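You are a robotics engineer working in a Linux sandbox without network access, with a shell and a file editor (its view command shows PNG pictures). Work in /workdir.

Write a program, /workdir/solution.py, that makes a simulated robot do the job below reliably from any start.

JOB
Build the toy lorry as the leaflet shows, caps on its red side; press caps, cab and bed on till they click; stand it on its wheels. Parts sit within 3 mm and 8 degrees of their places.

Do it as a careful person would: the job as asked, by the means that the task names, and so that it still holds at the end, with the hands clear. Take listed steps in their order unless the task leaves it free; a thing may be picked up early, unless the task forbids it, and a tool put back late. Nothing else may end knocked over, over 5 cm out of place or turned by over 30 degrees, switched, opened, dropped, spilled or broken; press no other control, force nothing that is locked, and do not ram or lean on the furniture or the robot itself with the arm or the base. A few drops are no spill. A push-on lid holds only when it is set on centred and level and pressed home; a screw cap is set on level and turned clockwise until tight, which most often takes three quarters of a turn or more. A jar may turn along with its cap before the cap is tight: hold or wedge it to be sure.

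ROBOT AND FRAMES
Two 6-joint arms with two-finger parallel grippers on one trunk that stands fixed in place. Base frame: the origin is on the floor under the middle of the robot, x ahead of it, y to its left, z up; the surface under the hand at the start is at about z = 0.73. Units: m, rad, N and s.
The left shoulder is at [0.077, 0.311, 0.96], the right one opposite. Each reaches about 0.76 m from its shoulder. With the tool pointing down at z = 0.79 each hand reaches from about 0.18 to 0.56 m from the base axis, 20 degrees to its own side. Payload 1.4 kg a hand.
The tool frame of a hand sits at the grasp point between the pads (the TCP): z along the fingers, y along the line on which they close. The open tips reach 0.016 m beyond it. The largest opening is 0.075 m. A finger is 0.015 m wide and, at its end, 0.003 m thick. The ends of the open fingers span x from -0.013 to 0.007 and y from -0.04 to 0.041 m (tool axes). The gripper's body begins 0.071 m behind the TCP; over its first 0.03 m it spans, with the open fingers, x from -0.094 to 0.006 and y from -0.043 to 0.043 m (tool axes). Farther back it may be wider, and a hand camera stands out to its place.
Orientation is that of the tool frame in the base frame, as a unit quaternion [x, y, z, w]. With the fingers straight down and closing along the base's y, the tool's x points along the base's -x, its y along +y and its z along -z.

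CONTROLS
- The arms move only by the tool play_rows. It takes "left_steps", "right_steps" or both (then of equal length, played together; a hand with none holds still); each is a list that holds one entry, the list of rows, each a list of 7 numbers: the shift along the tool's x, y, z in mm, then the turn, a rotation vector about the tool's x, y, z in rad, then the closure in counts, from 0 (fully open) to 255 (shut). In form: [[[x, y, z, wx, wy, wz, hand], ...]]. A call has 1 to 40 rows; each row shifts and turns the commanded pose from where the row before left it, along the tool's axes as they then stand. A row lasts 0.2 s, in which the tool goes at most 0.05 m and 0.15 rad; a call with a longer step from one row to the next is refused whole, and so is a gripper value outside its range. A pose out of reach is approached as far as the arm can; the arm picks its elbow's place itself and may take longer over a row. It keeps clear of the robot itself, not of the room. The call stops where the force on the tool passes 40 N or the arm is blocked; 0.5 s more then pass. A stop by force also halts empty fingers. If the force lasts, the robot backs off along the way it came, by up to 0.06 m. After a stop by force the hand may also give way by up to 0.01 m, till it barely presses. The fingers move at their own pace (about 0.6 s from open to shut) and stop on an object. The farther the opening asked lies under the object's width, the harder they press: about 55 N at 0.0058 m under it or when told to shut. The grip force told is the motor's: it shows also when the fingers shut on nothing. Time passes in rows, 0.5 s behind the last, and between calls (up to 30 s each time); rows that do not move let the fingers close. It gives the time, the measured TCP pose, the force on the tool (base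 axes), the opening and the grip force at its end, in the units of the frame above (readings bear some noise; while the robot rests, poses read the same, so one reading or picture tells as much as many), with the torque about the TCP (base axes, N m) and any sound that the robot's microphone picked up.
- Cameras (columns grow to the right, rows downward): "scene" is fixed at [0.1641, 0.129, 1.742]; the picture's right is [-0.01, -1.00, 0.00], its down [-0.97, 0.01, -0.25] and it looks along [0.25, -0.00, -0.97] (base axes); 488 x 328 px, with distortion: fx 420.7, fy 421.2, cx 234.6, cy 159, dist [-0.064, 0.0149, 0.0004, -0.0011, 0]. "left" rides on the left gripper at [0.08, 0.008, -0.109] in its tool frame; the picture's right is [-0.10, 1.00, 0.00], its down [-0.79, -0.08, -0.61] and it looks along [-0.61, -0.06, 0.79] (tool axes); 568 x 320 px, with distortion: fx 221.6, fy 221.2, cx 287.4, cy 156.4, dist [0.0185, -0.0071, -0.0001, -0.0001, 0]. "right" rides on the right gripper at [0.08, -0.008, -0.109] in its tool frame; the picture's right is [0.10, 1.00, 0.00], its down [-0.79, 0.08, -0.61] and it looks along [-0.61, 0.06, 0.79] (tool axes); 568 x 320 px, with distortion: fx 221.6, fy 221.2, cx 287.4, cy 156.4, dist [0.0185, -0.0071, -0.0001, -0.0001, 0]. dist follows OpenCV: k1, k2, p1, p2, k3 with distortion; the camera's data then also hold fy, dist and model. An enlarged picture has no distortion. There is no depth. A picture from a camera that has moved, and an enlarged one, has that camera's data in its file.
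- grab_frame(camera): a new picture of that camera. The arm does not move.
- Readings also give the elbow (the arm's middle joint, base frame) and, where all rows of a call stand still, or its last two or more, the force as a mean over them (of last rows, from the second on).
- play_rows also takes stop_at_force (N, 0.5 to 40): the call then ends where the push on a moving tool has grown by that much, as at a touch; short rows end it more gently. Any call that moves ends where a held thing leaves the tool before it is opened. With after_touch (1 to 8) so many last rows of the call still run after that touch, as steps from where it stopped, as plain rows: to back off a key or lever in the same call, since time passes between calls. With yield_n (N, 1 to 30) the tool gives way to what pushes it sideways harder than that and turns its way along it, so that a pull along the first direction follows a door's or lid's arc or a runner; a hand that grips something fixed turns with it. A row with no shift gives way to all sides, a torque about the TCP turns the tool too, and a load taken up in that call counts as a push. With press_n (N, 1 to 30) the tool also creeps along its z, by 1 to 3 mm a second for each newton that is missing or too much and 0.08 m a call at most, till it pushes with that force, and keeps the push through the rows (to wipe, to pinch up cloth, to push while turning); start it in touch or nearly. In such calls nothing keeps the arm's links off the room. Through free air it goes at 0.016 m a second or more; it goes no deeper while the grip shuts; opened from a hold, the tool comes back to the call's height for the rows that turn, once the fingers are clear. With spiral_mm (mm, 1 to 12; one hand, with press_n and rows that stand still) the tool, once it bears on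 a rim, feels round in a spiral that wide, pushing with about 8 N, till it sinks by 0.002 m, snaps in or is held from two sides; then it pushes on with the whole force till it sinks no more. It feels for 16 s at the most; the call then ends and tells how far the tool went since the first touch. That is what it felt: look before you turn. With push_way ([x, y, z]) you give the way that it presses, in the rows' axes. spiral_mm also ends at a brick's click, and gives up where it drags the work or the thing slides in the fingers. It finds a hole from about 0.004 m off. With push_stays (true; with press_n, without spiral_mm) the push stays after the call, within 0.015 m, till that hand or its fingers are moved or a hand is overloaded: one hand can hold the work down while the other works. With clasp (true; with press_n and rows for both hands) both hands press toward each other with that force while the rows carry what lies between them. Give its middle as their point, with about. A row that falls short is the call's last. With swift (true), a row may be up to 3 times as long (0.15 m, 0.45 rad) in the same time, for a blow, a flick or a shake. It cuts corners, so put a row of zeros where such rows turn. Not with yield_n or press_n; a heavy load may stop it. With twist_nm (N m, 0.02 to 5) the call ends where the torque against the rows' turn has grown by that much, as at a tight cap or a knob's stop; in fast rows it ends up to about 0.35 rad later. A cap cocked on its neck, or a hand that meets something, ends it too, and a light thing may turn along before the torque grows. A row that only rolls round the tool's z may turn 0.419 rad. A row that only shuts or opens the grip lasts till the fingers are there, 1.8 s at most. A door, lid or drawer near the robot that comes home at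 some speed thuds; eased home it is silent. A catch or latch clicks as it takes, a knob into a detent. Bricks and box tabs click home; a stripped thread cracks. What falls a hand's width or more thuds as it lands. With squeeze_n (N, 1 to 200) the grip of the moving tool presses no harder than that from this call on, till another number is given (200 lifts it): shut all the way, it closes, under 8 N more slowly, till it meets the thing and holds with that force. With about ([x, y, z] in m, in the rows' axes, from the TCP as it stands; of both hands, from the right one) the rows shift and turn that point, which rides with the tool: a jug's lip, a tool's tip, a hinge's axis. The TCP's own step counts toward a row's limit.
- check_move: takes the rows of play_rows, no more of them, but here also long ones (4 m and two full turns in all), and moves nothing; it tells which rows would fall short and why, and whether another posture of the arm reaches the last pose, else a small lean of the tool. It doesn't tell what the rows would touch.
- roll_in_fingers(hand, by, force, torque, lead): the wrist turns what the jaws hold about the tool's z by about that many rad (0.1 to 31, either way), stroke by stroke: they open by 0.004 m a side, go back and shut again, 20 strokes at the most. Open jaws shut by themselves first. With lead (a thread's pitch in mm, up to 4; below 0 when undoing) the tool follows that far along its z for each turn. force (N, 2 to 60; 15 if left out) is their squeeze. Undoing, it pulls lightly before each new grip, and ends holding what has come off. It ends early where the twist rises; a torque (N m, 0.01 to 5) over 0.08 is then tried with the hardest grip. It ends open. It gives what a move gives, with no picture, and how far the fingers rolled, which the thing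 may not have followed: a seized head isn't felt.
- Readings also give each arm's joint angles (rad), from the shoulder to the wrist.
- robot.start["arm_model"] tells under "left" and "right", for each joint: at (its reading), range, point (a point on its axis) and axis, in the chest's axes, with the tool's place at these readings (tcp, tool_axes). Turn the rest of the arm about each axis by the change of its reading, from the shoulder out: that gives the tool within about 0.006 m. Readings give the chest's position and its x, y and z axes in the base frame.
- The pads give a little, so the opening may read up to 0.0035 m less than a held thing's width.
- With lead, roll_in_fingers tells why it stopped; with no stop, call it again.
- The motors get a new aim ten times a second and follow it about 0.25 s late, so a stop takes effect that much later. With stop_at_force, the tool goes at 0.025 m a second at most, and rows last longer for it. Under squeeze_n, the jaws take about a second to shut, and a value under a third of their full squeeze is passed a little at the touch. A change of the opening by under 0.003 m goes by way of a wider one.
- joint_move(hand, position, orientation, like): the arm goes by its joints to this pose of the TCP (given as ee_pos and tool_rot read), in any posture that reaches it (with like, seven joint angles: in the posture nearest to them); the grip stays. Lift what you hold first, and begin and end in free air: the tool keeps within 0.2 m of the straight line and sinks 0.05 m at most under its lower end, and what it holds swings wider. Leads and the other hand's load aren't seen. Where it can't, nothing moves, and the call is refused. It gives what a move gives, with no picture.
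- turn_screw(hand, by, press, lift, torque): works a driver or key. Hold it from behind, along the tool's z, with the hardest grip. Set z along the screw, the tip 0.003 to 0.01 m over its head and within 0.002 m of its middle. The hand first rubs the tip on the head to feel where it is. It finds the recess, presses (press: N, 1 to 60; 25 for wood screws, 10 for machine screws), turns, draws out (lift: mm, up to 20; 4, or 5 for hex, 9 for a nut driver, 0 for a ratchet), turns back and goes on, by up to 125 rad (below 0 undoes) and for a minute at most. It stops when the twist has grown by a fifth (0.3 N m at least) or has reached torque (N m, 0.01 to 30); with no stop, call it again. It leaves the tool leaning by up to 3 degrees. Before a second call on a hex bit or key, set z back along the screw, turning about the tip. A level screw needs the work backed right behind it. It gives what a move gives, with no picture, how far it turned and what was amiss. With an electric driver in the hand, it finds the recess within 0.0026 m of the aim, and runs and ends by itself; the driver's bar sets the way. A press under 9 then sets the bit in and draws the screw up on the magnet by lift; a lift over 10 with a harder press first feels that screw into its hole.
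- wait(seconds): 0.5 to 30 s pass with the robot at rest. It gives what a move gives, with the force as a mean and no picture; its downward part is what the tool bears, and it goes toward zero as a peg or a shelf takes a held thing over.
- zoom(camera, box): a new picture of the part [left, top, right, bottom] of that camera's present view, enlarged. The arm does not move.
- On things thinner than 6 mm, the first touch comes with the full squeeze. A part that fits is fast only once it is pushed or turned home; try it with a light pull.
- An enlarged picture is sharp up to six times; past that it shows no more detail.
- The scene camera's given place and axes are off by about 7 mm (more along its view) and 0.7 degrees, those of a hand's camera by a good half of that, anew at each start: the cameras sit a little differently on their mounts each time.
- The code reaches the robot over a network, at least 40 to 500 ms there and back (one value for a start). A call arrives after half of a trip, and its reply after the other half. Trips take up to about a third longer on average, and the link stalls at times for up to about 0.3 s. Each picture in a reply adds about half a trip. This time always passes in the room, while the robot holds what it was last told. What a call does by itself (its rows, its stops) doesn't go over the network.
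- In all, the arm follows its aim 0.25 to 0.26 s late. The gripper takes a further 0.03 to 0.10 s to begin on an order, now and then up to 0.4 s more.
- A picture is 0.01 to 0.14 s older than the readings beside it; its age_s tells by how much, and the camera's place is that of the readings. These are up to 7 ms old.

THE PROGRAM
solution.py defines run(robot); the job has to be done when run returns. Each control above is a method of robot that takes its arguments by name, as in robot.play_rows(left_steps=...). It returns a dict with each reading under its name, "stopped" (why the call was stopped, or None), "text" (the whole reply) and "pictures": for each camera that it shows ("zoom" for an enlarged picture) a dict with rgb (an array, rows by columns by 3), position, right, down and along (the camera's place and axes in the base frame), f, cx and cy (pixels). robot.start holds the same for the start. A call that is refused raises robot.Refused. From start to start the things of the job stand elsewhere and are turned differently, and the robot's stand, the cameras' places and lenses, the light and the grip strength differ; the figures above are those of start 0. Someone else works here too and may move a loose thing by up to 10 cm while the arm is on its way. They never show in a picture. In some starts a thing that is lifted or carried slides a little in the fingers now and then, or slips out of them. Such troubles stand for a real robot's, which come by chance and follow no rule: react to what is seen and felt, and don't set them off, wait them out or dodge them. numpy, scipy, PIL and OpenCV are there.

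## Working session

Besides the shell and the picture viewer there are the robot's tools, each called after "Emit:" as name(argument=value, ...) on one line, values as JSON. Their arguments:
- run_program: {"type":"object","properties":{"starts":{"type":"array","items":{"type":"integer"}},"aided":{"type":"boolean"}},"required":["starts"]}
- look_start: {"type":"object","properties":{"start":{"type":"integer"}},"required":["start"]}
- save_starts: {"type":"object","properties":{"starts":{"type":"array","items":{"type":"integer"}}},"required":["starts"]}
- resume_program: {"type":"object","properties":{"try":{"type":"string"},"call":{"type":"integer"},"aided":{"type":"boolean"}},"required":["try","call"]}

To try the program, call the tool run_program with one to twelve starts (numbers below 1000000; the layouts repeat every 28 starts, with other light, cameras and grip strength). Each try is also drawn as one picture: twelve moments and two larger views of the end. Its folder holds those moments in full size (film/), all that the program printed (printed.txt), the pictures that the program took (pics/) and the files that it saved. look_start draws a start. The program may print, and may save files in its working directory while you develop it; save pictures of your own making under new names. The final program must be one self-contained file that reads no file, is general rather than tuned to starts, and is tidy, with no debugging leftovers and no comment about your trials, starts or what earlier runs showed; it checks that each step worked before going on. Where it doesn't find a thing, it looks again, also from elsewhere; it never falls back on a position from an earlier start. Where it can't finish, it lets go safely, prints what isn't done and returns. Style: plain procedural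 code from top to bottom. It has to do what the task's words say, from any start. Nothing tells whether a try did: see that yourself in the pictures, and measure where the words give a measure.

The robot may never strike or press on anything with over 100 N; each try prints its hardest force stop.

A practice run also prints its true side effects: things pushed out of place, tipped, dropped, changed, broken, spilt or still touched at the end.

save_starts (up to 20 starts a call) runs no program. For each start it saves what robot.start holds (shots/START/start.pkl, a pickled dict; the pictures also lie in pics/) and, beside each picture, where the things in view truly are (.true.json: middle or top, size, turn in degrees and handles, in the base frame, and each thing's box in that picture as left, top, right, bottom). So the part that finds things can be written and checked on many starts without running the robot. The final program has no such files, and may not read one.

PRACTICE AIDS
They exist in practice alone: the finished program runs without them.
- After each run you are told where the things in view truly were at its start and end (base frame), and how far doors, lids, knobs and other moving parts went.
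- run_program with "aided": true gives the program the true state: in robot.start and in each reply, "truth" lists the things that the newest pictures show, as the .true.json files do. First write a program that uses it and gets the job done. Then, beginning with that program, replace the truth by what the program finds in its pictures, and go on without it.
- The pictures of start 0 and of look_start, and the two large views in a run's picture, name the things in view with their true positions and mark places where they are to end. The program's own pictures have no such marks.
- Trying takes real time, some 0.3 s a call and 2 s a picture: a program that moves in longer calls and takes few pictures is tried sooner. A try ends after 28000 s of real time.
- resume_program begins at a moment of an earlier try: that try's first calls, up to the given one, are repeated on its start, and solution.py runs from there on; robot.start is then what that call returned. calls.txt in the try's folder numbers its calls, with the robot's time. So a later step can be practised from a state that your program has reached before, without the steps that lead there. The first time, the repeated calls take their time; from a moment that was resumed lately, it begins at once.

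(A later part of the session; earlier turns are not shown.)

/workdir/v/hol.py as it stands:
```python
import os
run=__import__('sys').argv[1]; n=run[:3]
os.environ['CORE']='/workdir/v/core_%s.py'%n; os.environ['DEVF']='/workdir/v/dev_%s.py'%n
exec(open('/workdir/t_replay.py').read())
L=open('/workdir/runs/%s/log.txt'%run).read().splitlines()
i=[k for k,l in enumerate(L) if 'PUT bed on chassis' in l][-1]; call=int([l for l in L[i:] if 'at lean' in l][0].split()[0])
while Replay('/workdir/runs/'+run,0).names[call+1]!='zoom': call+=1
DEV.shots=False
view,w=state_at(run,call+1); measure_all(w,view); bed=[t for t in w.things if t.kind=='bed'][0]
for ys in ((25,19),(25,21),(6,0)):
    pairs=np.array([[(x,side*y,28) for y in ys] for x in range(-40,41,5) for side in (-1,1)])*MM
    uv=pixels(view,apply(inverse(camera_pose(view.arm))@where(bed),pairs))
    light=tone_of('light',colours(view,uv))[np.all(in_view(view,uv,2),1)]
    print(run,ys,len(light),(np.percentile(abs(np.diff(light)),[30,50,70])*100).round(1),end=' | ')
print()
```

```bash
cd /workdir && cat src/80_handling.py
```

```text
# ---------------------------------------------------------------- taking and putting

SEARCH = np.array([0, 0, 1.5, -1.5, 3, -3]) * MM
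PRESSES = (7, 11, 16, 22)
AXLE_TIPS_Z = TABLE_Z + JIG_TOP + AXLE_LENGTH
SEATED, ROLLED, SWAYED = spread(0.3, (0.5, 0.5, 0)), spread((4, 4, 0), (0, 0, 1)), spread(0, (0.4, 0.4, 0))


def stand_off(w, arm, T):
    """Travels to the pose from which the hand goes in and to which it comes back, and looks round."""
    travel(w, arm, joints_toward(arm, T))
    arm.way_back = [T]
    look_round(w, arm)


def back_out(w, arm):
    glide(w, arm, *arm.way_back)
    arm.way_back = []


def need_room(arm, scene, T, opening):
    q = joints_toward(arm, T)
    if strain(arm, q) + crowding(scene, arm, q, hand_spheres(round(opening / MM))) == np.inf:
        raise Setback("the hand has no room to go in")


def come_in(w, arm, aim, about, height):
    """Brings the tool to this height over aim(), looks at about() and gives the things seen."""
    glide(w, arm, shifted(aim(), height * UP))
    return measure_all(w, picture(w, arm, about()))


def settle(w, arm, goal, tolerance):
    """Corrects the tool's pose until it is at the goal. The height counts half."""
    for _ in range(4):
        if norm(difference(goal, where(arm)) * (1, 1, 0.5, 0.03, 0.03, 0.04)) > tolerance:
            glide(w, arm, goal)


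def take_hold(w, arm, thing, grip):
    """Shuts the fingers, which centre the thing and turn it square to them."""
    set_opening(w, arm, 0)
    if not 0.9 * grip.width - 2.5 * MM < arm.opening < grip.width + 2 * MM:
        loosen(w, thing, lying_spread(thing.kind, where(thing)) / 10)
        raise Setback(f"the fingers missed the {thing.kind}")
    hand_over(w, thing, arm)
    loosen(w, thing, spread((0.3, 10, 0.3), (10, 0.7, 10)))
    bound = [1, 3, 5]
    weight = np.diag(spread(0.2, 0.3)[bound]**-2)
    miss = difference(inverse(grip.T), thing.T)[bound]
    learn(w, np.eye(len(w.P))[rows_of(w, thing)[bound]], weight, weight @ miss)
    arm.width = grip.width


def check_on(w, arm, thing, shown=False):
    """Looks closely at a thing that is to be taken. True once it has shown; it is lost if its place is empty."""
    if thing in w.things:
        view = picture(w, arm, corners_of(thing, where(thing)))
        if thing in measure_all(w, view):
            return True
        if (shown and thing.kind == "spacer") or not is_gone(w, view, thing, colour_masks(view)[thing.kind]):
            return shown
    lose(w, thing, "is not where it was")


def works_loose(w, arm):
    """Lifts the held thing by little steps till it is free. Where it binds, the arm goes slack and tries anew."""
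    start, risen = where(arm), 0
    for _ in range(10):
        glide(w, arm, shifted(start, (risen + 7 * MM) * UP))
        if height_above(arm, start) < risen + 2.5 * MM:
            push_down(w, arm, 0)
        risen = height_above(arm, start)
        if risen > 15 * MM:
            return True
    return False


def pick(w, arm, thing, grip):
    def aim():
        return where(thing) @ grip.entry

    call_on(w, arm)
    _, stance = plan_pick(arm, thing, grip, scene_at(w, arm, thing))
    arm.failed.append(stance.T)
    thing.T = thing.T @ stance.item
    clear, far = way_out(aim(), height_of(thing))
    lift = norm(clear)
    if base_of(w, thing) is w.jig and not children(w, thing):
        lift = AXLE_TIPS_Z - corners_of(thing, where(thing))[:, 2].min()
    set_opening(w, arm, grip.opening)
    stand_off(w, arm, shifted(aim(), far))
    shown = check_on(w, arm, thing)
    need_room(arm, scene_at(w, arm, thing), aim(), arm.opening)
    for step in [(clear + far) / 2, clear] if is_level(aim()) else [clear]:
        glide(w, arm, shifted(aim(), step))
        shown = check_on(w, arm, thing, shown)
    if not shown:
        lose(w, thing, "does not show under the fingers")
    arm.way_back.insert(0, shifted(aim(), clear))
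    glide(w, arm, shifted(aim(), 5 * MM * clear / norm(clear)))
    for tolerance in (1.5 * MM, 2.2 * MM):
        check_on(w, arm, thing, shown)
        settle(w, arm, aim(), tolerance)
    if norm(difference(aim(), where(arm))[:3]) > 7 * MM:
        arm.failed += 3 * [stance.T]
        raise Setback(f"the hand does not get to the {thing.kind}")
    parent = thing.parent
    take_hold(w, arm, thing, grip)
    raised = shifted(where(arm), (lift + 15 * MM) * UP)
    if parent is not w.table and not works_loose(w, arm):
        hand_over(w, thing, parent)
        raise Setback(f"the {thing.kind} binds")
    arm.failed.pop()
    arm.way_back = [raised]
    back_out(w, arm)
    measure_all(w, picture(w, arm, corners_of(thing, where(thing))))


def height_above(arm, T):
    return where(arm)[2, 3] - T[2, 3]


def has_clicked(w):
    return "snap" in w.heard or "click" in w.heard


def press_home(w, arm, home, rise):
    """Presses harder and harder until there is a click, as long as the part is neither on a rim nor beside its seat."""
    for force in PRESSES:
        if has_clicked(w):
            break
        push_down(w, arm, force)
        if not -3 * MM < height_above(arm, home) < rise - 3.5 * MM:
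            break
    push_down(w, arm, 0)
    return has_clicked(w)


def need_lorry(w, arm, chassis):
    """The lorry rolls easily: where it is along its length shows by the parts on its chassis."""
    view = picture(w, arm, surroundings(corners_of(chassis, where(chassis)), 30 * MM))
    if not any(thing.parent is chassis for thing in measure_all(w, view)):
        raise Setback("the lorry is not where it stood")


def enter(w, arm, aim, about, place):
    """Lowers the held part onto the axle or the pegs. If it bears on their ends, tries again close by."""
    for offset in SEARCH:
        if place.parent.kind == "chassis":
            glide(w, arm, shifted(aim(), place.hover * UP))
            need_lorry(w, arm, place.parent)
        for height in np.arange(place.rise + 22 * MM, place.hover, 28 * MM)[::-1]:
            come_in(w, arm, aim, about, height)
        seen = [thing for height in (11, 5) for thing in come_in(w, arm, aim, about, place.rise + height * MM)]
        if children(w, arm)[0] not in seen:
            continue
        sight = camera_pose(arm)[:3, 2] * (1, 1, 0)
        least_sure = 2 * where(w.jig)[:3, 0] if place.kind == "chassis" else sight / norm(sight)
        goal = shifted(aim(), offset * least_sure)
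        settle(w, arm, shifted(goal, (place.rise + 4 * MM) * UP), 1.2 * MM)
        glide(w, arm, *[shifted(goal, (place.rise - depth * MM) * UP) for depth in (-1, 10.5)])
        if place.clicks:
            is_on = press_home(w, arm, goal, place.rise)
        else:
            if height_above(arm, goal) < place.rise - 2.5 * MM:
                glide(w, arm, shifted(goal, (place.rise - 17 * MM) * UP))
            is_on = height_above(arm, goal) < place.rise - 7 * MM
        for thing in [place.parent] if place.parent.kind != "jig" else w.axles:
            loosen(w, thing, ROLLED if thing.kind == "chassis" else SWAYED)
        if is_on:
            return
    raise Setback(f"the {place.kind} does not go on")


def sweep(w, arm, aim, about, place):
    """Lowers the held chassis beside a far part, sweeps that along and lays the chassis down again."""
    thing = place.parent
    for height in (place.rise, 0):
        check_on(w, arm, thing)
        come_in(w, arm, aim, about, height)
    goal, way = aim(), sweep_from(where(children(w, arm)[0]), spot_under(thing))
    settle(w, arm, goal, 1.5 * MM)
    moved = way * (1 - SWEEP_GAP / SWEEP)
    thing.T = shifted(thing.T, moved)
    loosen(w, thing, lying_spread(thing.kind, thing.T) / 5)
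    arm.way_back = [shifted(goal, moved + height * UP) for height in (0, place.hover)]
    glide(w, arm, shifted(goal, way))
    back_out(w, arm)
    look_round(w, arm, surroundings(corners_of(thing, where(thing)), SWEEP))
    arm.failed.pop()
    free_hand(w)


def put(w, arm, thing, place):
    def aim():
        return where(place.parent) @ stance.item @ inverse(thing.T)

    def about():
        return np.vstack([corners_of(thing, T) for T in (where(thing), where(place.parent) @ stance.item)])

    base, opening = base_of(w, place.parent), wide_enough(arm.width, RELEASE_OPENING)
    held = Record(T=inverse(thing.T), width=arm.width)
    _, stance = plan_put(arm, place, held, obstacles(w, arm, ROOM_TO_WORK, [base]), 12 * MM * (base is w.table))
    if stance is None:
        raise Setback(f"the {thing.kind} lies badly in the fingers")
    arm.failed.append(stance.T)
    stand_off(w, arm, shifted(aim(), place.hover * UP))
    view = picture(w, arm, about())
    measure_all(w, view)
    if thing.kind == "bed" and place.clicks and len(w.rests["bed"]) > 1 and not shows_hollow(view, thing):
        thing.T = thing.T @ turned_over("bed")
        raise Setback("the bed is upside down")
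    need_room(arm, obstacles(w, arm, ROOM_TO_WORK, [base]), shifted(aim(), stance.low * UP), opening)
    if base.kind in ROUND:
        return sweep(w, arm, aim, about, place)
    if base is w.table:
        for height in (22 * MM, 0):
            come_in(w, arm, aim, about, place.rise + height)
        glide(w, arm, shifted(aim(), -4 * MM * UP))
    else:
        w.heard, w.brought = "", stance.item
        enter(w, arm, aim, about, place)
        if not place.clicks:
            glide(w, arm, shifted(aim(), stance.low * UP))
    seat(w, thing, place.parent, stance.item, spread((4, 4, 0.3), (0.3, 0.3, 3)) if base is w.table else SEATED)
    push_down(w, arm, 0)
    rise = max(place.rise - stance.low, height_of(thing))
    arm.way_back = [shifted(where(arm), step) for step in way_out(where(arm), rise)]
    set_opening(w, arm, opening)
    back_out(w, arm)
    arm.failed.pop()


def free_hand(w):
    """After a setback: takes the hand back out the way it came, and puts what it holds on the table.

    That is upright if the hand can, else on another face, else just as it hangs in the fingers."""
    arm = w.busy
    if arm.way_back:
        push_down(w, arm, 0)
        if not children(w, arm):
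            set_opening(w, arm, wide_enough(arm.opening, RELEASE_OPENING))
        back_out(w, arm)
    for thing in children(w, arm):
        w.brought = None
        hanging = leaning((0, 0, 0), 0, 0) @ thing.T
        hanging[2, 3] -= load_spheres(w, thing, hanging)[:, 2].min()
        rests = [(10 * (1 - rest[2, 2]), rest) for rest in w.rests[thing.kind]] + [(2 * HARD, hanging)]
        spots = [(extra + cost, T) for extra, rest in rests for around in STOPS
                 for cost, T in free_spots(w, thing, [rest], around)]
        put(w, arm, thing, place_on_table(w, thing, spots))
```

```bash
cd /workdir && cat src/90_run.py
```

```text
# ---------------------------------------------------------------- the steps of the leaflet

ATTEMPTS, MOST_MOVES = 8, 6


def carry_out(w, move):
    pick(w, move.arm, move.thing, move.grip)
    put(w, move.arm, move.thing, move.place)


def move_nearer(w, thing):
    """The next move that makes a part easier to take when the stack is built. None if there is no need or no way."""
    later = functools.partial(cost_when_built, w, thing)
    is_far = distance_from_arms(spot_under(thing)) > REACH
    if later() < EASY and not is_far:
        return None
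    move = next_move(w, [thing], functools.partial(plan_stop, w, thing, later))
    if is_far and move.cost > EASY / 2:
        chassis = find(w, "chassis")[0]
        sweeping = plan_route(w, [chassis], place_for_sweeping(w, chassis, thing), [])
        move = sweeping if sweeping.cost < np.inf else move
    return move if move.cost < np.inf else None


def bring_near(w):
    """Parts that are out of reach, or will be as the stack grows, are first laid where they are easy to take."""
    for kind, count in PARTS.items():
        search(w, kind, count)
    parts = loose(w, "wheel") + loose(w, "spacer") + loose(w, "cap")
    for thing in sorted(parts, key=lambda thing: distance_from_arms(spot_under(thing))):
        for _ in range(MOST_MOVES):
            if thing not in w.things:
                raise Setback(f"a {thing.kind} is not where it was")
            move = is_sure(thing) and move_nearer(w, thing)
            if not move:
                break
            carry_out(w, move)


def parts_left(w, kind):
    return PARTS[kind] - sum(thing.kind == kind and thing.parent is not w.table for thing in w.things)


def turns_up_loose(w, kind):
    """Whether more parts of the kind lie on the table than should be left."""
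    search(w, kind, parts_left(w, kind) + 1)
    return sum(map(is_sure, loose(w, kind))) > parts_left(w, kind)


def part_at(w, place):
    """The part that is where one was last brought to this place, or near there. None if there is none."""
    if w.brought is None:
        return None
    there = [thing for thing in children(w, place.parent)
             if thing.kind == place.kind and norm(thing.T[:3, 3] - w.brought[:3, 3]) < 30 * MM]
    thing = there[0] if there else add_thing(w, place.kind, place.parent, w.brought, SEATED)
    if place.clicks and has_clicked(w):
        measure_all(w, picture(w, w.busy, corners_of(thing, where(thing))))
        return thing
    for doubt in (spread(0, 0), spread((7, 7, 10), (4, 4, 0))):
        loosen(w, thing, doubt)
        if look_for(w, thing):
            return thing
    if there:
        seat(w, thing, place.parent, w.brought, SEATED)
        if not turns_up_loose(w, place.kind):
            return thing
    drop_thing(w, thing)
    w.brought = None
    return None


def fit_part(w, place):
    """Brings a part to the place, with such moves before as that takes, and checks that it is home."""
    if w.setbacks > 1:
        w.rests[place.kind] = all_rests(place.kind)
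    for _ in range(MOST_MOVES):
        there = part_at(w, place)
        if there and (has_clicked(w) if place.clicks else norm(there.T[:3, 3] - w.brought[:3, 3]) < 3.5 * MM):
            return
        things = [there] if there else find(w, place.kind)
        move = next_move(w, things, functools.partial(plan_route, w, things, place))
        if move.cost == np.inf:
            for thing in loose(w, place.kind):
                thing.seen = 0
            search(w, place.kind, parts_left(w, place.kind))
            raise Setback(f"no hand can bring a {place.kind} to its place")
        carry_out(w, move)
    raise Setback(f"the {place.kind} does not get home")


def fit_on_axle(w, kind, number, height):
    fit_part(w, place_on_axle(kind, w.axles[number], height))


def fit_chassis(w, height):
    fit_part(w, place_for_chassis(w.jig, height))
    w.stacked = w.brought


def model_lorry(w, chassis):
    """From now on the wheels and caps go with the chassis, which hangs in the play of their bores when it stands."""
    for thing in [thing for thing in w.things if thing.kind in ROUND or thing.parent is chassis]:
        if thing in w.things:
            drop_thing(w, thing)
    play = spread((0.4, 1.2, 0.3 if is_standing(w, chassis) else 3), (1.5, 0, 1.5))
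    for kind, T in ON_AXLES:
        add_thing(w, kind, chassis, T, play)
    for kind in w.on_deck:
        add_thing(w, kind, chassis, ON_DECK[kind], SEATED)
    w.rests["chassis"] = all_rests("lorry")
    w.sought = [kind for kind in ON_DECK if kind not in w.on_deck]


def is_standing(w, chassis):
    return chassis.parent is w.table and chassis.T[2, 2] > 0.98


def shows_as_lorry(w, chassis):
    """Whether the chassis shows where it should be, and a wheel with it."""
    model_lorry(w, chassis)
    return look_for(w, chassis) and any(part.seen for part in children(w, chassis) if part.kind == "wheel")


def find_lorry(w):
    """The lorry's chassis: where it was last known to be, else on the jig, else somewhere on the table."""
    known = [thing for thing in w.things if thing.kind == "chassis" and (children(w, thing) or thing.parent is w.jig)]
    if known and children(w, known[0]) and not w.setbacks:
        return known[0]
    if not known and w.stacked is not None:
        known = [add_thing(w, "chassis", w.jig, w.stacked, spread(1, 0.5))]
    for chassis in known:
        if shows_as_lorry(w, chassis):
            return chassis
        forget(w, chassis)
    kind = LORRIES[len(w.on_deck)]
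    w.sought, w.rests[kind], w.last_seen[kind] = [kind, "bed"], all_rests(kind), w.last_seen["chassis"]
    chassis = max(find(w, kind), key=lambda thing: thing.seen)
    chassis.kind, chassis.shapes = "chassis", SHAPES["chassis"]
    if not shows_as_lorry(w, chassis):
        lose(w, chassis, "does not show between its wheels")
    return chassis


def stand_lorry(w):
    """Stands the lorry on its wheels, if it isn't, where the cab and the bed are easy to bring. Gives its chassis."""
    def cost_of_deck():
        return sum(min(plan_move(w, thing, place_on_deck(kind, chassis)).cost, HARD) / 4
                   for kind in ON_DECK for thing in loose(w, kind)[:1])

    chassis = find_lorry(w)
    for _ in range(MOST_MOVES):
        if is_standing(w, chassis):
            w.stacked = None
            return chassis
        move = next_move(w, [chassis], functools.partial(plan_stop, w, chassis, cost_of_deck))
        if move.cost == np.inf:
            break
        carry_out(w, move)
        if move.thing is chassis and not shows_as_lorry(w, chassis):
            lose(w, chassis, "is not where it was put")
    raise Setback("no hand can stand the lorry up")


def fit_on_deck(w, kind):
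    fit_part(w, place_on_deck(kind, stand_lorry(w)))
    w.on_deck.append(kind)


def clear_hands(w):
    for arm in w.arms.values():
        park(w, arm)


def leaflet_steps():
    steps = [("find the jig and the parts", survey), ("bring the far parts near", bring_near)]
    for layer, (kind, height) in enumerate(STACK, 1):
        if kind == "chassis":
            steps.append(("put the chassis on the axles", fit_chassis, height * MM))
        else:
            steps += [(f"put a {kind} on axle {number + 1} (layer {layer})", fit_on_axle, kind, number, height * MM)
                      for number in (0, 1)]
    steps.append(("stand the lorry on its wheels", stand_lorry))
    return steps + [(f"press the {kind} on", fit_on_deck, kind) for kind in ON_DECK]


def persist(w, step, *details):
    """Does a step. After a setback it frees the hand and tries again."""
    w.brought, w.heard = None, ""
    for arm in w.arms.values():
        arm.failed = []
    for w.setbacks in range(ATTEMPTS):
        try:
            free_hand(w)
            step(w, *details)
            return True
        except Exception as trouble:
            print(f"Setback: {trouble}.")
    return False


def new_world(robot):
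    w = Record(robot=robot, things=[], arms={}, heard="", stacked=None, on_deck=[], last_seen={}, sought=list(PARTS),
               rests={kind: [resting(kind)] for kind in [*PARTS, "jig", *LORRIES]})
    at_rest = robot.wait(seconds=2)
    for number, hand in enumerate(HANDS):
        lens, tool = robot.grab_frame(camera=hand)["pictures"][hand], reading_pose(at_rest, hand)
        q = joint_angles(hand, tool)
        w.busy = w.arms[hand] = Record(
            kind="arm", hand=hand, x=np.zeros(PER_ARM), rows=PER_ARM * number + np.arange(PER_ARM), q=q, aim=q,
            way=np.zeros(6), load=0, adrift=False, way_back=[], closure=0, lens=lens, gains=np.ones(3),
            mount=inverse(tool) @ picture_pose(lens))
    start_filter(w)
    take_readings(w, at_rest)
    w.table = add_thing(w, "table", None, pose((0, 0, TABLE_Z)), spread(0, 0))
    add_thing(w, "stand", None, np.eye(4), spread(0, 0))
    return w


def run(robot):
    w, steps = new_world(robot), leaflet_steps()
    while steps and persist(w, *steps[0][1:]):
        steps.pop(0)
    if not persist(w, clear_hands):
        steps.append(("take the hands clear",))
    if steps:
        print("Not done: " + "; ".join(step[0] for step in steps) + ".")
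    else:
        print("The lorry is built and stands on its wheels.")
```

```bash
cd /workdir && cat t_replay.py && sed -i 's/^run=__import__/RUN=__import__/; s/n=run\[:3\]/n=RUN[:3]/; s/%run)/%RUN)/; s/runs\/'"'"'+run/runs\/'"'"'+RUN/; s/state_at(run,/state_at(RUN,/; s/print(run,/print(RUN,/' v/hol.py && cat v/hol.py && ls runs | tail -30 && ls v/core_* v/dev_*
```

```text
"""replay(run_dir, upto_call): restores the last dumped state before that call and replays the recorded replies."""
import sys,os,re,json,glob,ast,types,pickle
os.makedirs('/workdir/v/rp',exist_ok=True); os.chdir('/workdir/v/rp')
src=open(os.environ.get('CORE','/workdir/core.py')).read()+'\n'+open(os.environ.get('DEVF','/workdir/src/dev.py')).read()
exec(compile(src,'/workdir/v/dev_all.py','exec'),globals()); open('/workdir/v/dev_all.py','w').write(src)
sys.path.insert(0,'/workdir'); from mont import mont
class Stop(BaseException): pass
class Replay:
    start=None
    class Refused(Exception): pass
    def __init__(s,d,upto):
        s.d=d; s.upto=upto; s.T={}
        for m in re.finditer(r'^(\d+) (\w+) (\{.*?\}) (.*?)(?=^\d+ \w+ \{|\Z)',open(d+'/texts.txt').read(),re.S|re.M): s.T[int(m[1])]=(m[2],m[4])
        s.names={int(l.split()[0]):l.split()[3] for l in open(d+'/calls.txt')}
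        fs=sorted([f[:-5] for f in glob.glob(d+'/pics/*.json') if '/000_' not in f and 'true' not in f],key=lambda f:int(f.split('/')[-1].split('_')[0]))
        s.pics=dict(zip([n for n in sorted(s.names) if s.names[n] in('zoom','grab_frame')],fs))
    def __getattr__(s,name):
        def call(**k):
            n=DEV.calls
            if n>s.upto: raise Stop()
            if s.names[n]!=name: print('DIVERGED at',n,name,s.names[n]); raise Stop()
            if name in('zoom','grab_frame'):
                cam='zoom' if name=='zoom' else k['camera']; f=s.pics[n]
                j=json.load(open(f+'.json')); j['rgb']=cv2.imread(f+'.png')[:,:,::-1]
                return dict(text='',stopped=None,pictures={cam:j})
            text=s.T[n][1]; r=dict(text=text,stopped=None)
            for l in text.splitlines():
                if l.startswith('stopped'): r['stopped']=l
                elif ': ' in l:
                    a,b=l.split(': ',1)
                    try: r[a]=ast.literal_eval(b)
                    except Exception: pass
            return r
        return call
LAST=Record()
def _keep(v,w,arm,about=None): LAST.view=v; LAST.w=w; LAST.before=pickle.dumps((v,Record(**{**w.__dict__,'robot':None}))); 
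wrap('picture',after=_keep)
def state_at(run,call,quiet=True):
    """(view, w) as they were right after picture `call` was taken."""
    d='/workdir/runs/'+run; fs=[f for f in sorted(glob.glob(d+'/w*.pkl')) if int(f[-8:-4])<call]
    if not quiet: DEV.log=sys.stdout
    w=restore(Replay(d,call),fs[-1])
    try:
        for st in _steps()[DEV.step:]: persist(w,*st[1:])
    except Stop: pass
    return pickle.loads(LAST.before)
def show(w,view,name,fits=()):
    im=np.clip(255*(np.clip(view.rgb[:,:,::-1],0,255)/255)**0.7,0,255).astype(np.uint8).copy(); C=camera_pose(view.arm)
    for t,T,col in [(t,where(t),(0,255,0)) for t in w.things if t.kind in PLAINEST_FIRST]+[(t,T,(255,0,255)) for t,T in fits]:
        p,n,k,sh=outline(view,t,inverse(C)@T,solids_in_view(w,view,t))
        for u in pixels(view,p): cv2.circle(im,tuple(int(x) for x in np.rint(u)),1,col,-1)
    cv2.imwrite('/workdir/v/'+name,im)
def brief(f): return f and 'sup %.2f sur %.1f share %.2f n %d con %.2f'%(f.support,f.surprise,f.share,f.count,f.contrast)
def state(run,call):
    return upgrade(pickle.load(open('/workdir/runs/%s/w%04d.pkl'%(run,call),'rb'))[2])
def why(w,thing,top=6):
    rows=[]
    for arm in w.arms.values():
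        sc=scene_at(w,arm,thing)
        for g in grips(thing):
            for turn in symmetries(thing.kind):
                T0=where(thing)
                if T0[2,:3]@turn[:3,:3]@T0[2,:3]<0.97: continue
                T=T0@turn@g.T; res=[]
                on=hand_spheres(round(wide_enough(g.width,SPARE_OPENING)/MM))
                for h in [0*UP,*way_out(T,height_of(thing))]:
                    Th=shifted(T,h); q=joint_angles(arm.hand,Th); room=np.minimum(q-JOINT_LOW,JOINT_HIGH-q)-[0,0,0,0,.12,0]
                    fr=freedom(sc,arm_spheres(arm.hand,q,on)); res.append((room.min()-9*(q[2]<0.25),room.argmin(),fr.min(),fr.argmin(),q))
                bad=sum(max(0.03-r[0],0)*10+max(0.35-r[2],0)*0.3 for r in res)
                rows.append((bad,arm.hand,g.cost,g.width,np.round(T[:3,2],2).tolist(),np.round(T[:2,0],1).tolist(),[(round(float(r[0]),2),int(r[1]),round(float(r[2]),2),sc.poses[r[3]][:3,3].round(2).tolist()) for r in res]))
    for r in sorted(rows,key=lambda r:r[0])[:top]: print('%.2f %s c%.0f w%.3f'%r[:4],*r[4:])
def got(run,call): return pickle.load(open('/workdir/v/st/%s_%s.pkl'%(run,call),'rb'))
import os
RUN=__import__('sys').argv[1]; n=RUN[:3]
os.environ['CORE']='/workdir/v/core_%s.py'%n; os.environ['DEVF']='/workdir/v/dev_%s.py'%n
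exec(open('/workdir/t_replay.py').read())
L=open('/workdir/runs/%s/log.txt'%RUN).read().splitlines()
i=[k for k,l in enumerate(L) if 'PUT bed on chassis' in l][-1]; call=int([l for l in L[i:] if 'at lean' in l][0].split()[0])
while Replay('/workdir/runs/'+RUN,0).names[call+1]!='zoom': call+=1
DEV.shots=False
view,w=state_at(RUN,call+1); measure_all(w,view); bed=[t for t in w.things if t.kind=='bed'][0]
for ys in ((25,19),(25,21),(6,0)):
    pairs=np.array([[(x,side*y,28) for y in ys] for x in range(-40,41,5) for side in (-1,1)])*MM
    uv=pixels(view,apply(inverse(camera_pose(view.arm))@where(bed),pairs))
    light=tone_of('light',colours(view,uv))[np.all(in_view(view,uv,2),1)]
    print(RUN,ys,len(light),(np.percentile(abs(np.diff(light)),[30,50,70])*100).round(1),end=' | ')
print()
031_start22
031_start23
031_start24
031_start25
031_start26
031_start27
032_start23
034_start24
034_start3
035_start15
035_start23
035_start24
035_start29
035_start41
036_start23
037_start48
038_start20
038_start23
038_start24
038_start36
038_start39
038_start41
038_start43
038_start46
039_start41
039_start43
039_start51
039_start64
039_start67
039_start74
v/core_026.py
v/core_028.py
v/core_031.py
v/core_035.py
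v/core_038.py
v/core_039.py
v/dev_026.py
v/dev_028.py
v/dev_031.py
v/dev_035.py
v/dev_038.py
v/dev_039.py
v/dev_all.py
```

```bash
cd /workdir && cat src/60_looking.py
```

```text
# ---------------------------------------------------------------- finding things

PLAINEST_FIRST = ("wheel", "jig", *LORRIES, "cab", "bed", "chassis", "axle", "cap", "spacer")


def picture_pose(shot):
    return pose(shot["position"], Rotation.from_matrix(np.c_[shot["right"], shot["down"], shot["along"]]).as_matrix())


def picture(w, arm, about=None):
    """A view from the arm's camera, enlarged on the given points."""
    size = np.array(arm.lens["rgb"].shape[1::-1], float)
    corner, span = np.zeros(2), size
    if about is not None:
        seen = apply(inverse(camera_pose(arm)), about)
        uv = seen[:, :2] / np.maximum(seen[:, 2:], 0.01) * arm.lens["f"] + (arm.lens["cx"], arm.lens["cy"])
        low, high = np.clip(uv.min(0), 0, size), np.clip(uv.max(0), 0, size)
        span = size * np.clip(max((high - low + 24) / size), 0.2, 1)
        corner = np.clip((low + high - span) / 2, 0, size - span)
    box = np.r_[corner, np.minimum(corner + span, size)].round(1).tolist()
    reply = w.robot.zoom(camera=arm.hand, box=box)
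    listen(w, reply)
    shot = reply["pictures"]["zoom"]
    note_joints(w, arm, joint_angles(arm.hand, picture_pose(shot) @ inverse(arm.mount)))
    return Record(arm=arm, q=arm.q, rgb=(shot["rgb"] * arm.gains).astype(np.float32), f=shot["f"],
                  centre=np.array([shot["cx"], shot["cy"]]) - 0.5, opening=arm.opening)


def balance_colours(w, arm, views):
    """Takes the camera's colour cast out of these views and all later ones: the table's middle is grey."""
    spots = np.array(list(itertools.product(np.arange(0.33, 0.58, 0.01), np.arange(-0.2, 0.2, 0.01), [TABLE_Z])))
    samples = []
    for view in views:
        note_joints(w, arm, view.q)
        uv = pixels(view, apply(inverse(camera_pose(arm)), spots))
        columns, rows = uv[in_view(view, uv, 4)].astype(int).T
        samples += list(view.rgb[rows, columns][~covered_by(view, [])[rows, columns]] + 1)
    gains = 1 / np.median(samples / np.mean(samples, 1, keepdims=True), 0)
    arm.gains = arm.gains * gains
    for view in views:
        view.rgb *= gains


def best_fit(w, view, thing, starts, reach=None):
    """The best of the fits from several starting poses, fitted once more."""
    fits = [found for found in (fit(w, view, thing, start, reach) for start in starts) if found]
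    return fit(w, view, thing, max(fits, key=lambda found: found.merit).pose, 4) if fits else None


def find_fingertips(w, view):
    """Learns from a view of the open fingers how the camera sits on the hand."""
    tips = add_thing(w, "fingertips", view.arm, np.eye(4), spread(0.3, 0.2))
    tips.shapes = [finger_slab(slices, side, view.opening, tone)
                   for side in (-1, 1) for slices, tone in ((FINGER[:3], "dark"), (FINGER[2:5], None))]
    along = camera_pose(view.arm)[:3, 2]
    found = best_fit(w, view, tips, [shifted(where(tips), depth * MM * along) for depth in range(-21, 22, 7)], 45)
    good = found is not None and found.support > 0.7
    if good:
        accept(w, tips, found)
    drop_thing(w, tips)
    return good


def colour_masks(view):
    rgb = cv2.GaussianBlur(view.rgb, (0, 0), 0.6)
    red, yellow, level = tone_of("red", rgb), tone_of("yellow", rgb), rgb.mean(2)
    around = cv2.medianBlur(np.clip(level, 0, 255).astype(np.uint8), 41)
    wood = (red > 0.045) & (yellow > 0.02) & (yellow < 0.3)
    pale = cv2.blur(yellow - red, (3, 3)) > 0.04
    masks = {"wheel": yellow > 0.3, "cab": red + yellow < -0.14, "bed": yellow > 0.3, "chassis": wood & pale,
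             "jig": wood & ~pale & (red < 0.22), "cap": red > 0.22, "spacer": (level < 0.62 * around) & (red < 0.12)}
    any_part = masks["wheel"] | masks["cab"] | masks["chassis"] | masks["cap"] | (level < 0.5 * np.median(level))
    lorry = cv2.morphologyEx(any_part.astype(np.uint8), cv2.MORPH_CLOSE, np.ones((3, 3))) > 0
    return {**masks, **dict.fromkeys(LORRIES, lorry)}


def hull_in_picture(view, points):
    return cv2.convexHull(pixels(view, points).astype(np.float32))


def covered_by(view, things):
    """The pixels that these things and the hand itself take up."""
    mask = np.zeros(view.rgb.shape[:2], np.uint8)
    to_camera = inverse(camera_pose(view.arm))
    for T, shapes in [(where(view.arm), gripper_shapes(view.opening))] + [(where(t), t.shapes) for t in things]:
        for points in (apply(to_camera @ T, s.points) for s in shapes):
            if points[:, 2].min() > 0.005:
                cv2.fillConvexPoly(mask, np.rint(hull_in_picture(view, points)).astype(np.int32), 1)
    return cv2.dilate(mask, np.ones((5, 5))) > 0


def coloured_points(kind):
    """The corners of that part of a thing which shows in its colour mask."""
    return np.vstack([s.points for s in SHAPES[kind][kind == "wheel":] if s.tone])


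def guesses(view, kind, blob, rest):
    """The poses at which a part that rests so would look most like the blob, a convex hull in the picture."""
    def under_middle(hull):
        m = cv2.moments(hull)
        return on_level(view, (m["m10"] / m["m00"], m["m01"] / m["m00"]), level) * (1, 1, 0)

    to_camera, area = inverse(camera_pose(view.arm)), cv2.contourArea(blob)
    points, found = coloured_points(kind), []
    level = apply(rest, points)[:, 2].mean() + TABLE_Z
    middle = under_middle(blob)
    for yaw in [0] if kind in ROUND and abs(rest[2, 2]) > 0.9 else np.arange(0, 360, 10) * DEG:
        T = pose(middle + TABLE_Z * UP, turn_z(yaw)) @ rest
        if apply(to_camera @ T, points)[:, 2].min() < 0.02:
            break
        hull = hull_in_picture(view, apply(to_camera @ T, points))
        if not 0.3 < area / cv2.contourArea(hull) < 3:
            break
        T = shifted(T, middle - under_middle(hull))
        hull = hull_in_picture(view, apply(to_camera @ T, points))
        shared = cv2.intersectConvexConvex(hull, blob)[0]
        found.append((shared / (area + cv2.contourArea(hull) - shared), T))
    return [T for overlap, T in sorted(found, key=lambda guess: -guess[0])[:4] if overlap > 0.5]


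def blobs(w, view, mask, farthest):
    """Convex hulls of the patches in the mask that may be something on the open table."""
    to_camera = inverse(camera_pose(view.arm))
    screens = [s.planes @ inverse(to_camera @ where(t)) for t in w.things if t.kind in ("stand", "leaflet")
               for s in t.shapes if s.planes is not None]
    grey = abs(tone_of("wood", view.rgb)) < 0.07
    for contour in cv2.findContours(mask.astype(np.uint8), cv2.RETR_EXTERNAL, cv2.CHAIN_APPROX_SIMPLE)[0]:
        corners = contour.reshape(-1, 1, 2) + np.array([(-0.5, 0), (0.5, 0), (0, -0.5), (0, 0.5)])
        hull = cv2.convexHull(corners.reshape(-1, 2).astype(np.float32))
        x, y, wide, high = cv2.boundingRect(contour)
        place = on_level(view, [(x + wide / 2, y + high / 2)], TABLE_Z)
        sight = place[0] - camera_pose(view.arm)[:3, 3]
        if (7 < cv2.contourArea(hull) < 1.8 * mask[y:y + high, x:x + wide].sum()
                and place[0, 0] > 0.1 and norm(place[0, :2]) < farthest and -sight[2] > 0.3 * norm(sight)
                and grey[max(y - 8, 0):y + high + 8, max(x - 8, 0):x + wide + 8].mean() > 0.15
                and not any(crossed(apply(to_camera, place), planes)[0] for planes in screens)):
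            yield hull


def is_good(found, support=0.65):
    return found is not None and found.support > support and found.surprise < 5


def measure(w, view, thing):
    """Fits a known thing where it should be. True if it is there."""
    found = fit(w, view, thing)
    if found is None or (found.share < 0.3 and (thing.kind not in ("chassis", "axle") or found.count < 16)):
        return False
    if not is_good(found):
        found = fit(w, view, thing, found.pose, 5) or found
    is_held, is_small = thing.parent.kind == "arm", thing.kind in ("spacer", "cap")
    if thing.kind == "chassis" and thing.parent.kind != "jig" and 0.5 < found.support < 0.93:
        found = after_shove(w, view, thing, found)
    if is_held and (found.support < (0.55 if is_small else 0.85) or found.surprise > 3):
        found = after_slide(w, view, thing, found, 2 if is_small else 10)
    elif found.support > 0.8 and found.surprise > 4:
        found = after_nudge(w, view, thing, found)
    if thing.kind in HAS_FRONT and thing.parent is w.table and not children(w, thing):
        found = facing_right_way(w, view, thing, found)
    if not is_good(found, 0.55 if is_held else 0.65):
        return False
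    accept(w, thing, found)
    return True


def after_shove(w, view, thing, found):
    """Tries whether a long thing is farther off along its length than a fit reaches, and gives the fit that holds."""
    before = w.P.copy()
    loosen(w, thing, spread((25, 0, 0), 0), thing.T[:3, :3])
    shoved = best_fit(w, view, thing, [found.pose @ pose((x * MM, 0, 0)) for x in range(-42, 43, 7)], 10)
    if is_good(shoved, max(found.support + 0.05, 0.8)) and shoved.agreeing > found.agreeing + 5:
        return shoved
    w.P = before
    return found


def after_slide(w, view, thing, found, degrees):
    """Tries whether a held thing has slid in the fingers, and gives the fit that holds."""
    before = w.P.copy()
    loosen(w, thing, spread((4, 0.3, 4), (1, degrees, 1)))
    slid = best_fit(w, view, thing, [where(thing) @ pose(R=turn_y(a * degrees * DEG)) for a in (0, -0.8, 0.8)])
    if is_good(slid) and (found.surprise > 3 or slid.support > found.support + 0.1):
        return slid
    w.P = before
    return found


def after_nudge(w, view, thing, found):
    """Tries whether a thing that shows beside its place was nudged, or the arm is off; gives the fit that holds."""
    before, rows, base = w.P.copy(), view.arm.rows[PASSING], base_of(w, thing)
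    w.P[rows, rows] += (2 * PASSING_SPREAD)**2
    if base.kind != "jig" and base.parent is w.table:
        loosen(w, base, lying_spread(base.kind, base.T) / 10)
    again = fit(w, view, thing, found.pose, 4)
    if is_good(again, 0.8):
        return again
    w.P = before
    return found


def stripe_seen(view, T):
    """Above zero where the red stripe shows on a chassis at the pose T, below zero where it should but doesn't."""
    M = inverse(camera_pose(view.arm)) @ T
    points = apply(M, [(x, -CHASSIS_WIDTH / 2, AXLE_HEIGHT) for x in np.linspace(-35 * MM, 35 * MM, 15)])
    high = 12 * MM * view.f * (M[:3, 1] @ points[7]) / norm(points[7])**2
    if high < 2.5 or points[:, 2].min() < 0.01:
        return 0
    uv = pixels(view, points)
    rgb = colours(view, uv[None])[0]
    return np.sign(tone_of("red", rgb) - 0.2)[in_view(view, uv, 2) & (tone_of("wood", rgb) > 0.12)].sum()


def shows_hollow(view, bed):
    """Whether the bed's upper face is its open one, where the rim stands out from what is inside it."""
    pairs = np.array([[(x, side * y, 28) for y in (25, 19)] for x in range(-40, 41, 5) for side in (-1, 1)]) * MM
    uv = pixels(view, apply(inverse(camera_pose(view.arm)) @ where(bed), pairs))
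    light = tone_of("light", colours(view, uv))[np.all(in_view(view, uv, 2), 1)]
    return len(light) < 10 or np.percentile(abs(np.diff(light)), 70) > 0.02


def facing_right_way(w, view, thing, found):
    """Weighs which end is the front, turns the thing round if it is the other one, and gives the fit that holds."""
    half_turn = pose(R=turn_z(np.pi))
    thing.T = thing.T @ half_turn
    other = fit(w, view, thing, found.pose @ half_turn, 5)
    if other and (is_good(found) or is_good(other)):
        stripe = stripe_seen(view, found.pose) - stripe_seen(view, other.pose)
        thing.direction += stripe if thing.kind == "chassis" else found.merit - other.merit
    if thing.direction < 0:
        thing.direction = -thing.direction
        return other
    thing.T = thing.T @ half_turn
    return found


def share_in_view(w, view, thing):
    return outline(view, thing, inverse(camera_pose(view.arm)) @ where(thing), solids_in_view(w, view, thing))[3]


def is_gone(w, view, thing, mask):
    """Whether the thing's place is in plain view and shows hardly any of its colour."""
    if share_in_view(w, view, thing) < 0.7:
        return False
    M = inverse(camera_pose(view.arm)) @ where(thing)
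    hull = hull_in_picture(view, apply(M, coloured_points(thing.kind)))
    place = cv2.fillConvexPoly(np.zeros(mask.shape, np.uint8), np.rint(hull).astype(np.int32), 1)
    near = cv2.dilate(place, np.ones((7, 7))) > 0
    return place.sum() > 25 and mask[near].sum() < 0.2 * place.sum()


def explain(w, view, thing, blob):
    """Lays the thing where it explains the blob best, upright unless another rest does better, and gives the fit."""
    def laid_at(start, reach):
        T = inverse(where(w.table)) @ start
        seat(w, thing, w.table, T, lying_spread(thing.kind, T))
        return fit(w, view, thing, start, reach)

    starts = [start for rest in w.rests[thing.kind] for start in guesses(view, thing.kind, blob, rest)]
    fits = [(found, start) for start in starts if (found := laid_at(start, 8))]
    if not fits:
        return None
    found, start = max(fits, key=lambda fitted: fitted[0].merit - 0.1 * fitted[0].count * (fitted[1][2, 2] < 0.9))
    return laid_at(nudged(start, difference(found.pose, start) * (lying_spread(thing.kind, start) > 10 * MM)), 4)


def take_in(w, view, kind, blob, unseen):
    """Fits a part to a blob: a known one that may be there, or else a new one. Gives the thing, or None."""
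    thing = add_thing(w, kind, w.table, np.eye(4), spread(0, 0))
    found = explain(w, view, thing, blob)
    if not is_good(found, 0.72) or found.share < 0.6 or (kind == "spacer" and found.contrast < 0.55):
        drop_thing(w, thing)
        return None
    thing.shapes = []
    for known in [other for other in loose(w, kind) if other in unseen]:
        apart = norm(found.pose[:2, 3] - where(known)[:2, 3])
        again = fit(w, view, known, pose(found.pose[:3, 3], where(known)[:3, :3]), 8) if apart < 0.06 else None
        if is_good(again, max(found.support - 0.1, 0.65)):
            accept(w, known, again)
            drop_thing(w, thing)
            return known
        if apart < WIDTH[kind] and not children(w, known):
            thing.seen = known.seen
            drop_thing(w, known)
    thing.shapes = SHAPES[kind]
    found = fit(w, view, thing, found.pose, 4) or found
    accept(w, thing, found)
    return thing


def measure_all(w, view):
    """Measures the known things in a view, the held and the plainest first, and gives those that are there."""
    note_joints(w, view.arm, view.q)
    things = [thing for kind in PLAINEST_FIRST for thing in w.things if thing.kind == kind]
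    return [thing for thing in sorted(things, key=lambda t: t.parent is not view.arm) if measure(w, view, thing)]


def notice(w, view, kinds, farthest=0.92):
    """Measures the known things in a view and takes in the parts of these kinds that no known thing explains.

    A part that may have tumbled counts as explained only if it fits well."""
    seen = [t for t in measure_all(w, view) if t.support > 0.85 or len(w.rests.get(t.kind, [])) < 2]
    unseen = [t for t in children(w, w.table) if t.kind in PLAINEST_FIRST and t not in seen and not children(w, t)]
    masks = colour_masks(view)
    for kind in kinds:
        present = [t for t in w.things if t.kind in PLAINEST_FIRST and t not in unseen]
        for blob in blobs(w, view, masks[kind] & ~covered_by(view, present), farthest):
            thing = take_in(w, view, kind, blob, unseen)
            unseen = [other for other in unseen if other is not thing]
    for thing in unseen:
        if thing.kind != "jig" and thing in w.things and is_gone(w, view, thing, masks[thing.kind]):
            thing.missed += 1
            if thing.missed >= min(thing.seen, 2):
                forget(w, thing)


def find_leaflet(w, views):
    """The leaflet stands behind the jig: tries its light sheet at all places there."""
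    edges = [(x, 0, 0, 1) for x in range(-200, 201, 25)] + [(side * 210, y, -side, 0) for side in (-1, 1)
                                                           for y in range(20, 200, 25)]
    pairs = np.array([[(x + k * dx, y + k * dy, 0) for k in (9, -9)] for x, y, dx, dy in edges]) * MM
    behind = where(w.jig) @ pose(R=turn_z(0 if where(w.jig)[:2, 1] @ where(w.jig)[:2, 3] > 0 else np.pi))
    places = [behind @ pose((x * MM, y * MM, 0), turn_z(yaw * DEG) @ turn_x(LEAFLET_SLOPE))
              for x in range(-240, 241, 15) for y in range(40, 280, 8) for yaw in range(-15, 16, 3)]
    points = np.array([apply(T, pairs) for T in places], np.float32)
    score = np.zeros(len(places))
    for view in views:
        note_joints(w, view.arm, view.q)
        light = np.where(covered_by(view, []), np.nan, tone_of("light", view.rgb)).astype(np.float32)
        seen = apply(inverse(camera_pose(view.arm)).astype(np.float32), points).reshape(len(places), -1, 3)
        uv = np.where(seen[..., 2:] > 0.02, pixels(view, seen), -9).astype(np.float32)
        level = cv2.remap(light, uv, None, cv2.INTER_NEAREST, borderValue=np.nan)
        score += np.nansum(np.clip(level[:, ::2] - level[:, 1::2], -0.15, 0.15), 1)
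    add_thing(w, "leaflet", w.table, inverse(where(w.table)) @ places[score.argmax()], spread(0, 0))


def read_survey(w, views):
    """Finds the big parts first, which shows where the jig and the leaflet are, and then all the rest."""
    for view in views:
        notice(w, view, ("wheel", "cab", "bed", "chassis", "jig"), farthest=0.75)
    jigs = sorted(loose(w, "jig"), key=lambda thing: thing.seen)
    if not jigs:
        return False
    w.jig = jigs.pop()
    for thing in jigs:
        drop_thing(w, thing)
    w.axles = [add_thing(w, "axle", w.jig, pose((x, 0, JIG_TOP)), spread((0.3, 0.3, 0.1), (0.2, 0.2, 0)))
               for x in (-AXLE_X, AXLE_X)]
    find_leaflet(w, views)
    for view in views:
        notice(w, view, w.sought)
    return True
```

```bash
cd /workdir && export OMP_NUM_THREADS=1 && (for r in 038_start20 038_start23 038_start24 038_start36; do timeout 250 python3 v/hol.py $r 2>&1 | tail -2; done > v/h1.txt &  for r in 038_start46 038_start39 039_start64 039_start43; do timeout 250 python3 v/hol.py $r 2>&1 | tail -2; done > v/h2.txt; wait); cat v/h1.txt v/h2.txt
```

```text
038_start20 (25, 19) 34 [24.6 26.5 33.7] | 038_start20 (25, 21) 34 [16.2 21.9 28.3] | 038_start20 (6, 0) 34 [1.2 1.8 3. ] | 
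038_start23 (25, 19) 34 [14.9 22.3 26.7] | 038_start23 (25, 21) 34 [11.6 18.5 26.4] | 038_start23 (6, 0) 34 [1.3 2.7 4. ] | 
038_start24 (25, 19) 34 [18.1 22.9 30.7] | 038_start24 (25, 21) 34 [ 9.4 17.8 28.1] | 038_start24 (6, 0) 34 [1.9 3.  4.7] | 
038_start36 (25, 19) 34 [16.6 25.  34.3] | 038_start36 (25, 21) 34 [ 9.9 15.9 31. ] | 038_start36 (6, 0) 34 [1.2 1.7 3.6] | 
038_start46 (25, 19) 34 [24.4 30.5 36.6] | 038_start46 (25, 21) 34 [14.8 25.7 33.1] | 038_start46 (6, 0) 34 [1.1 1.8 3.3] | 
038_start39 (25, 19) 34 [24.5 40.1 55.3] | 038_start39 (25, 21) 34 [15.8 18.9 36.2] | 038_start39 (6, 0) 34 [3.8 4.6 6. ] | 
039_start64 (25, 19) 34 [15.6 26.2 31.7] | 039_start64 (25, 21) 34 [ 7.4 15.5 28.7] | 039_start64 (6, 0) 34 [1.1 2.4 3.3] | 
039_start43 (25, 19) 34 [20.3 37.  55.8] | 039_start43 (25, 21) 34 [18.3 25.9 36.7] | 039_start43 (6, 0) 34 [1.5 2.  2.9] | 
```

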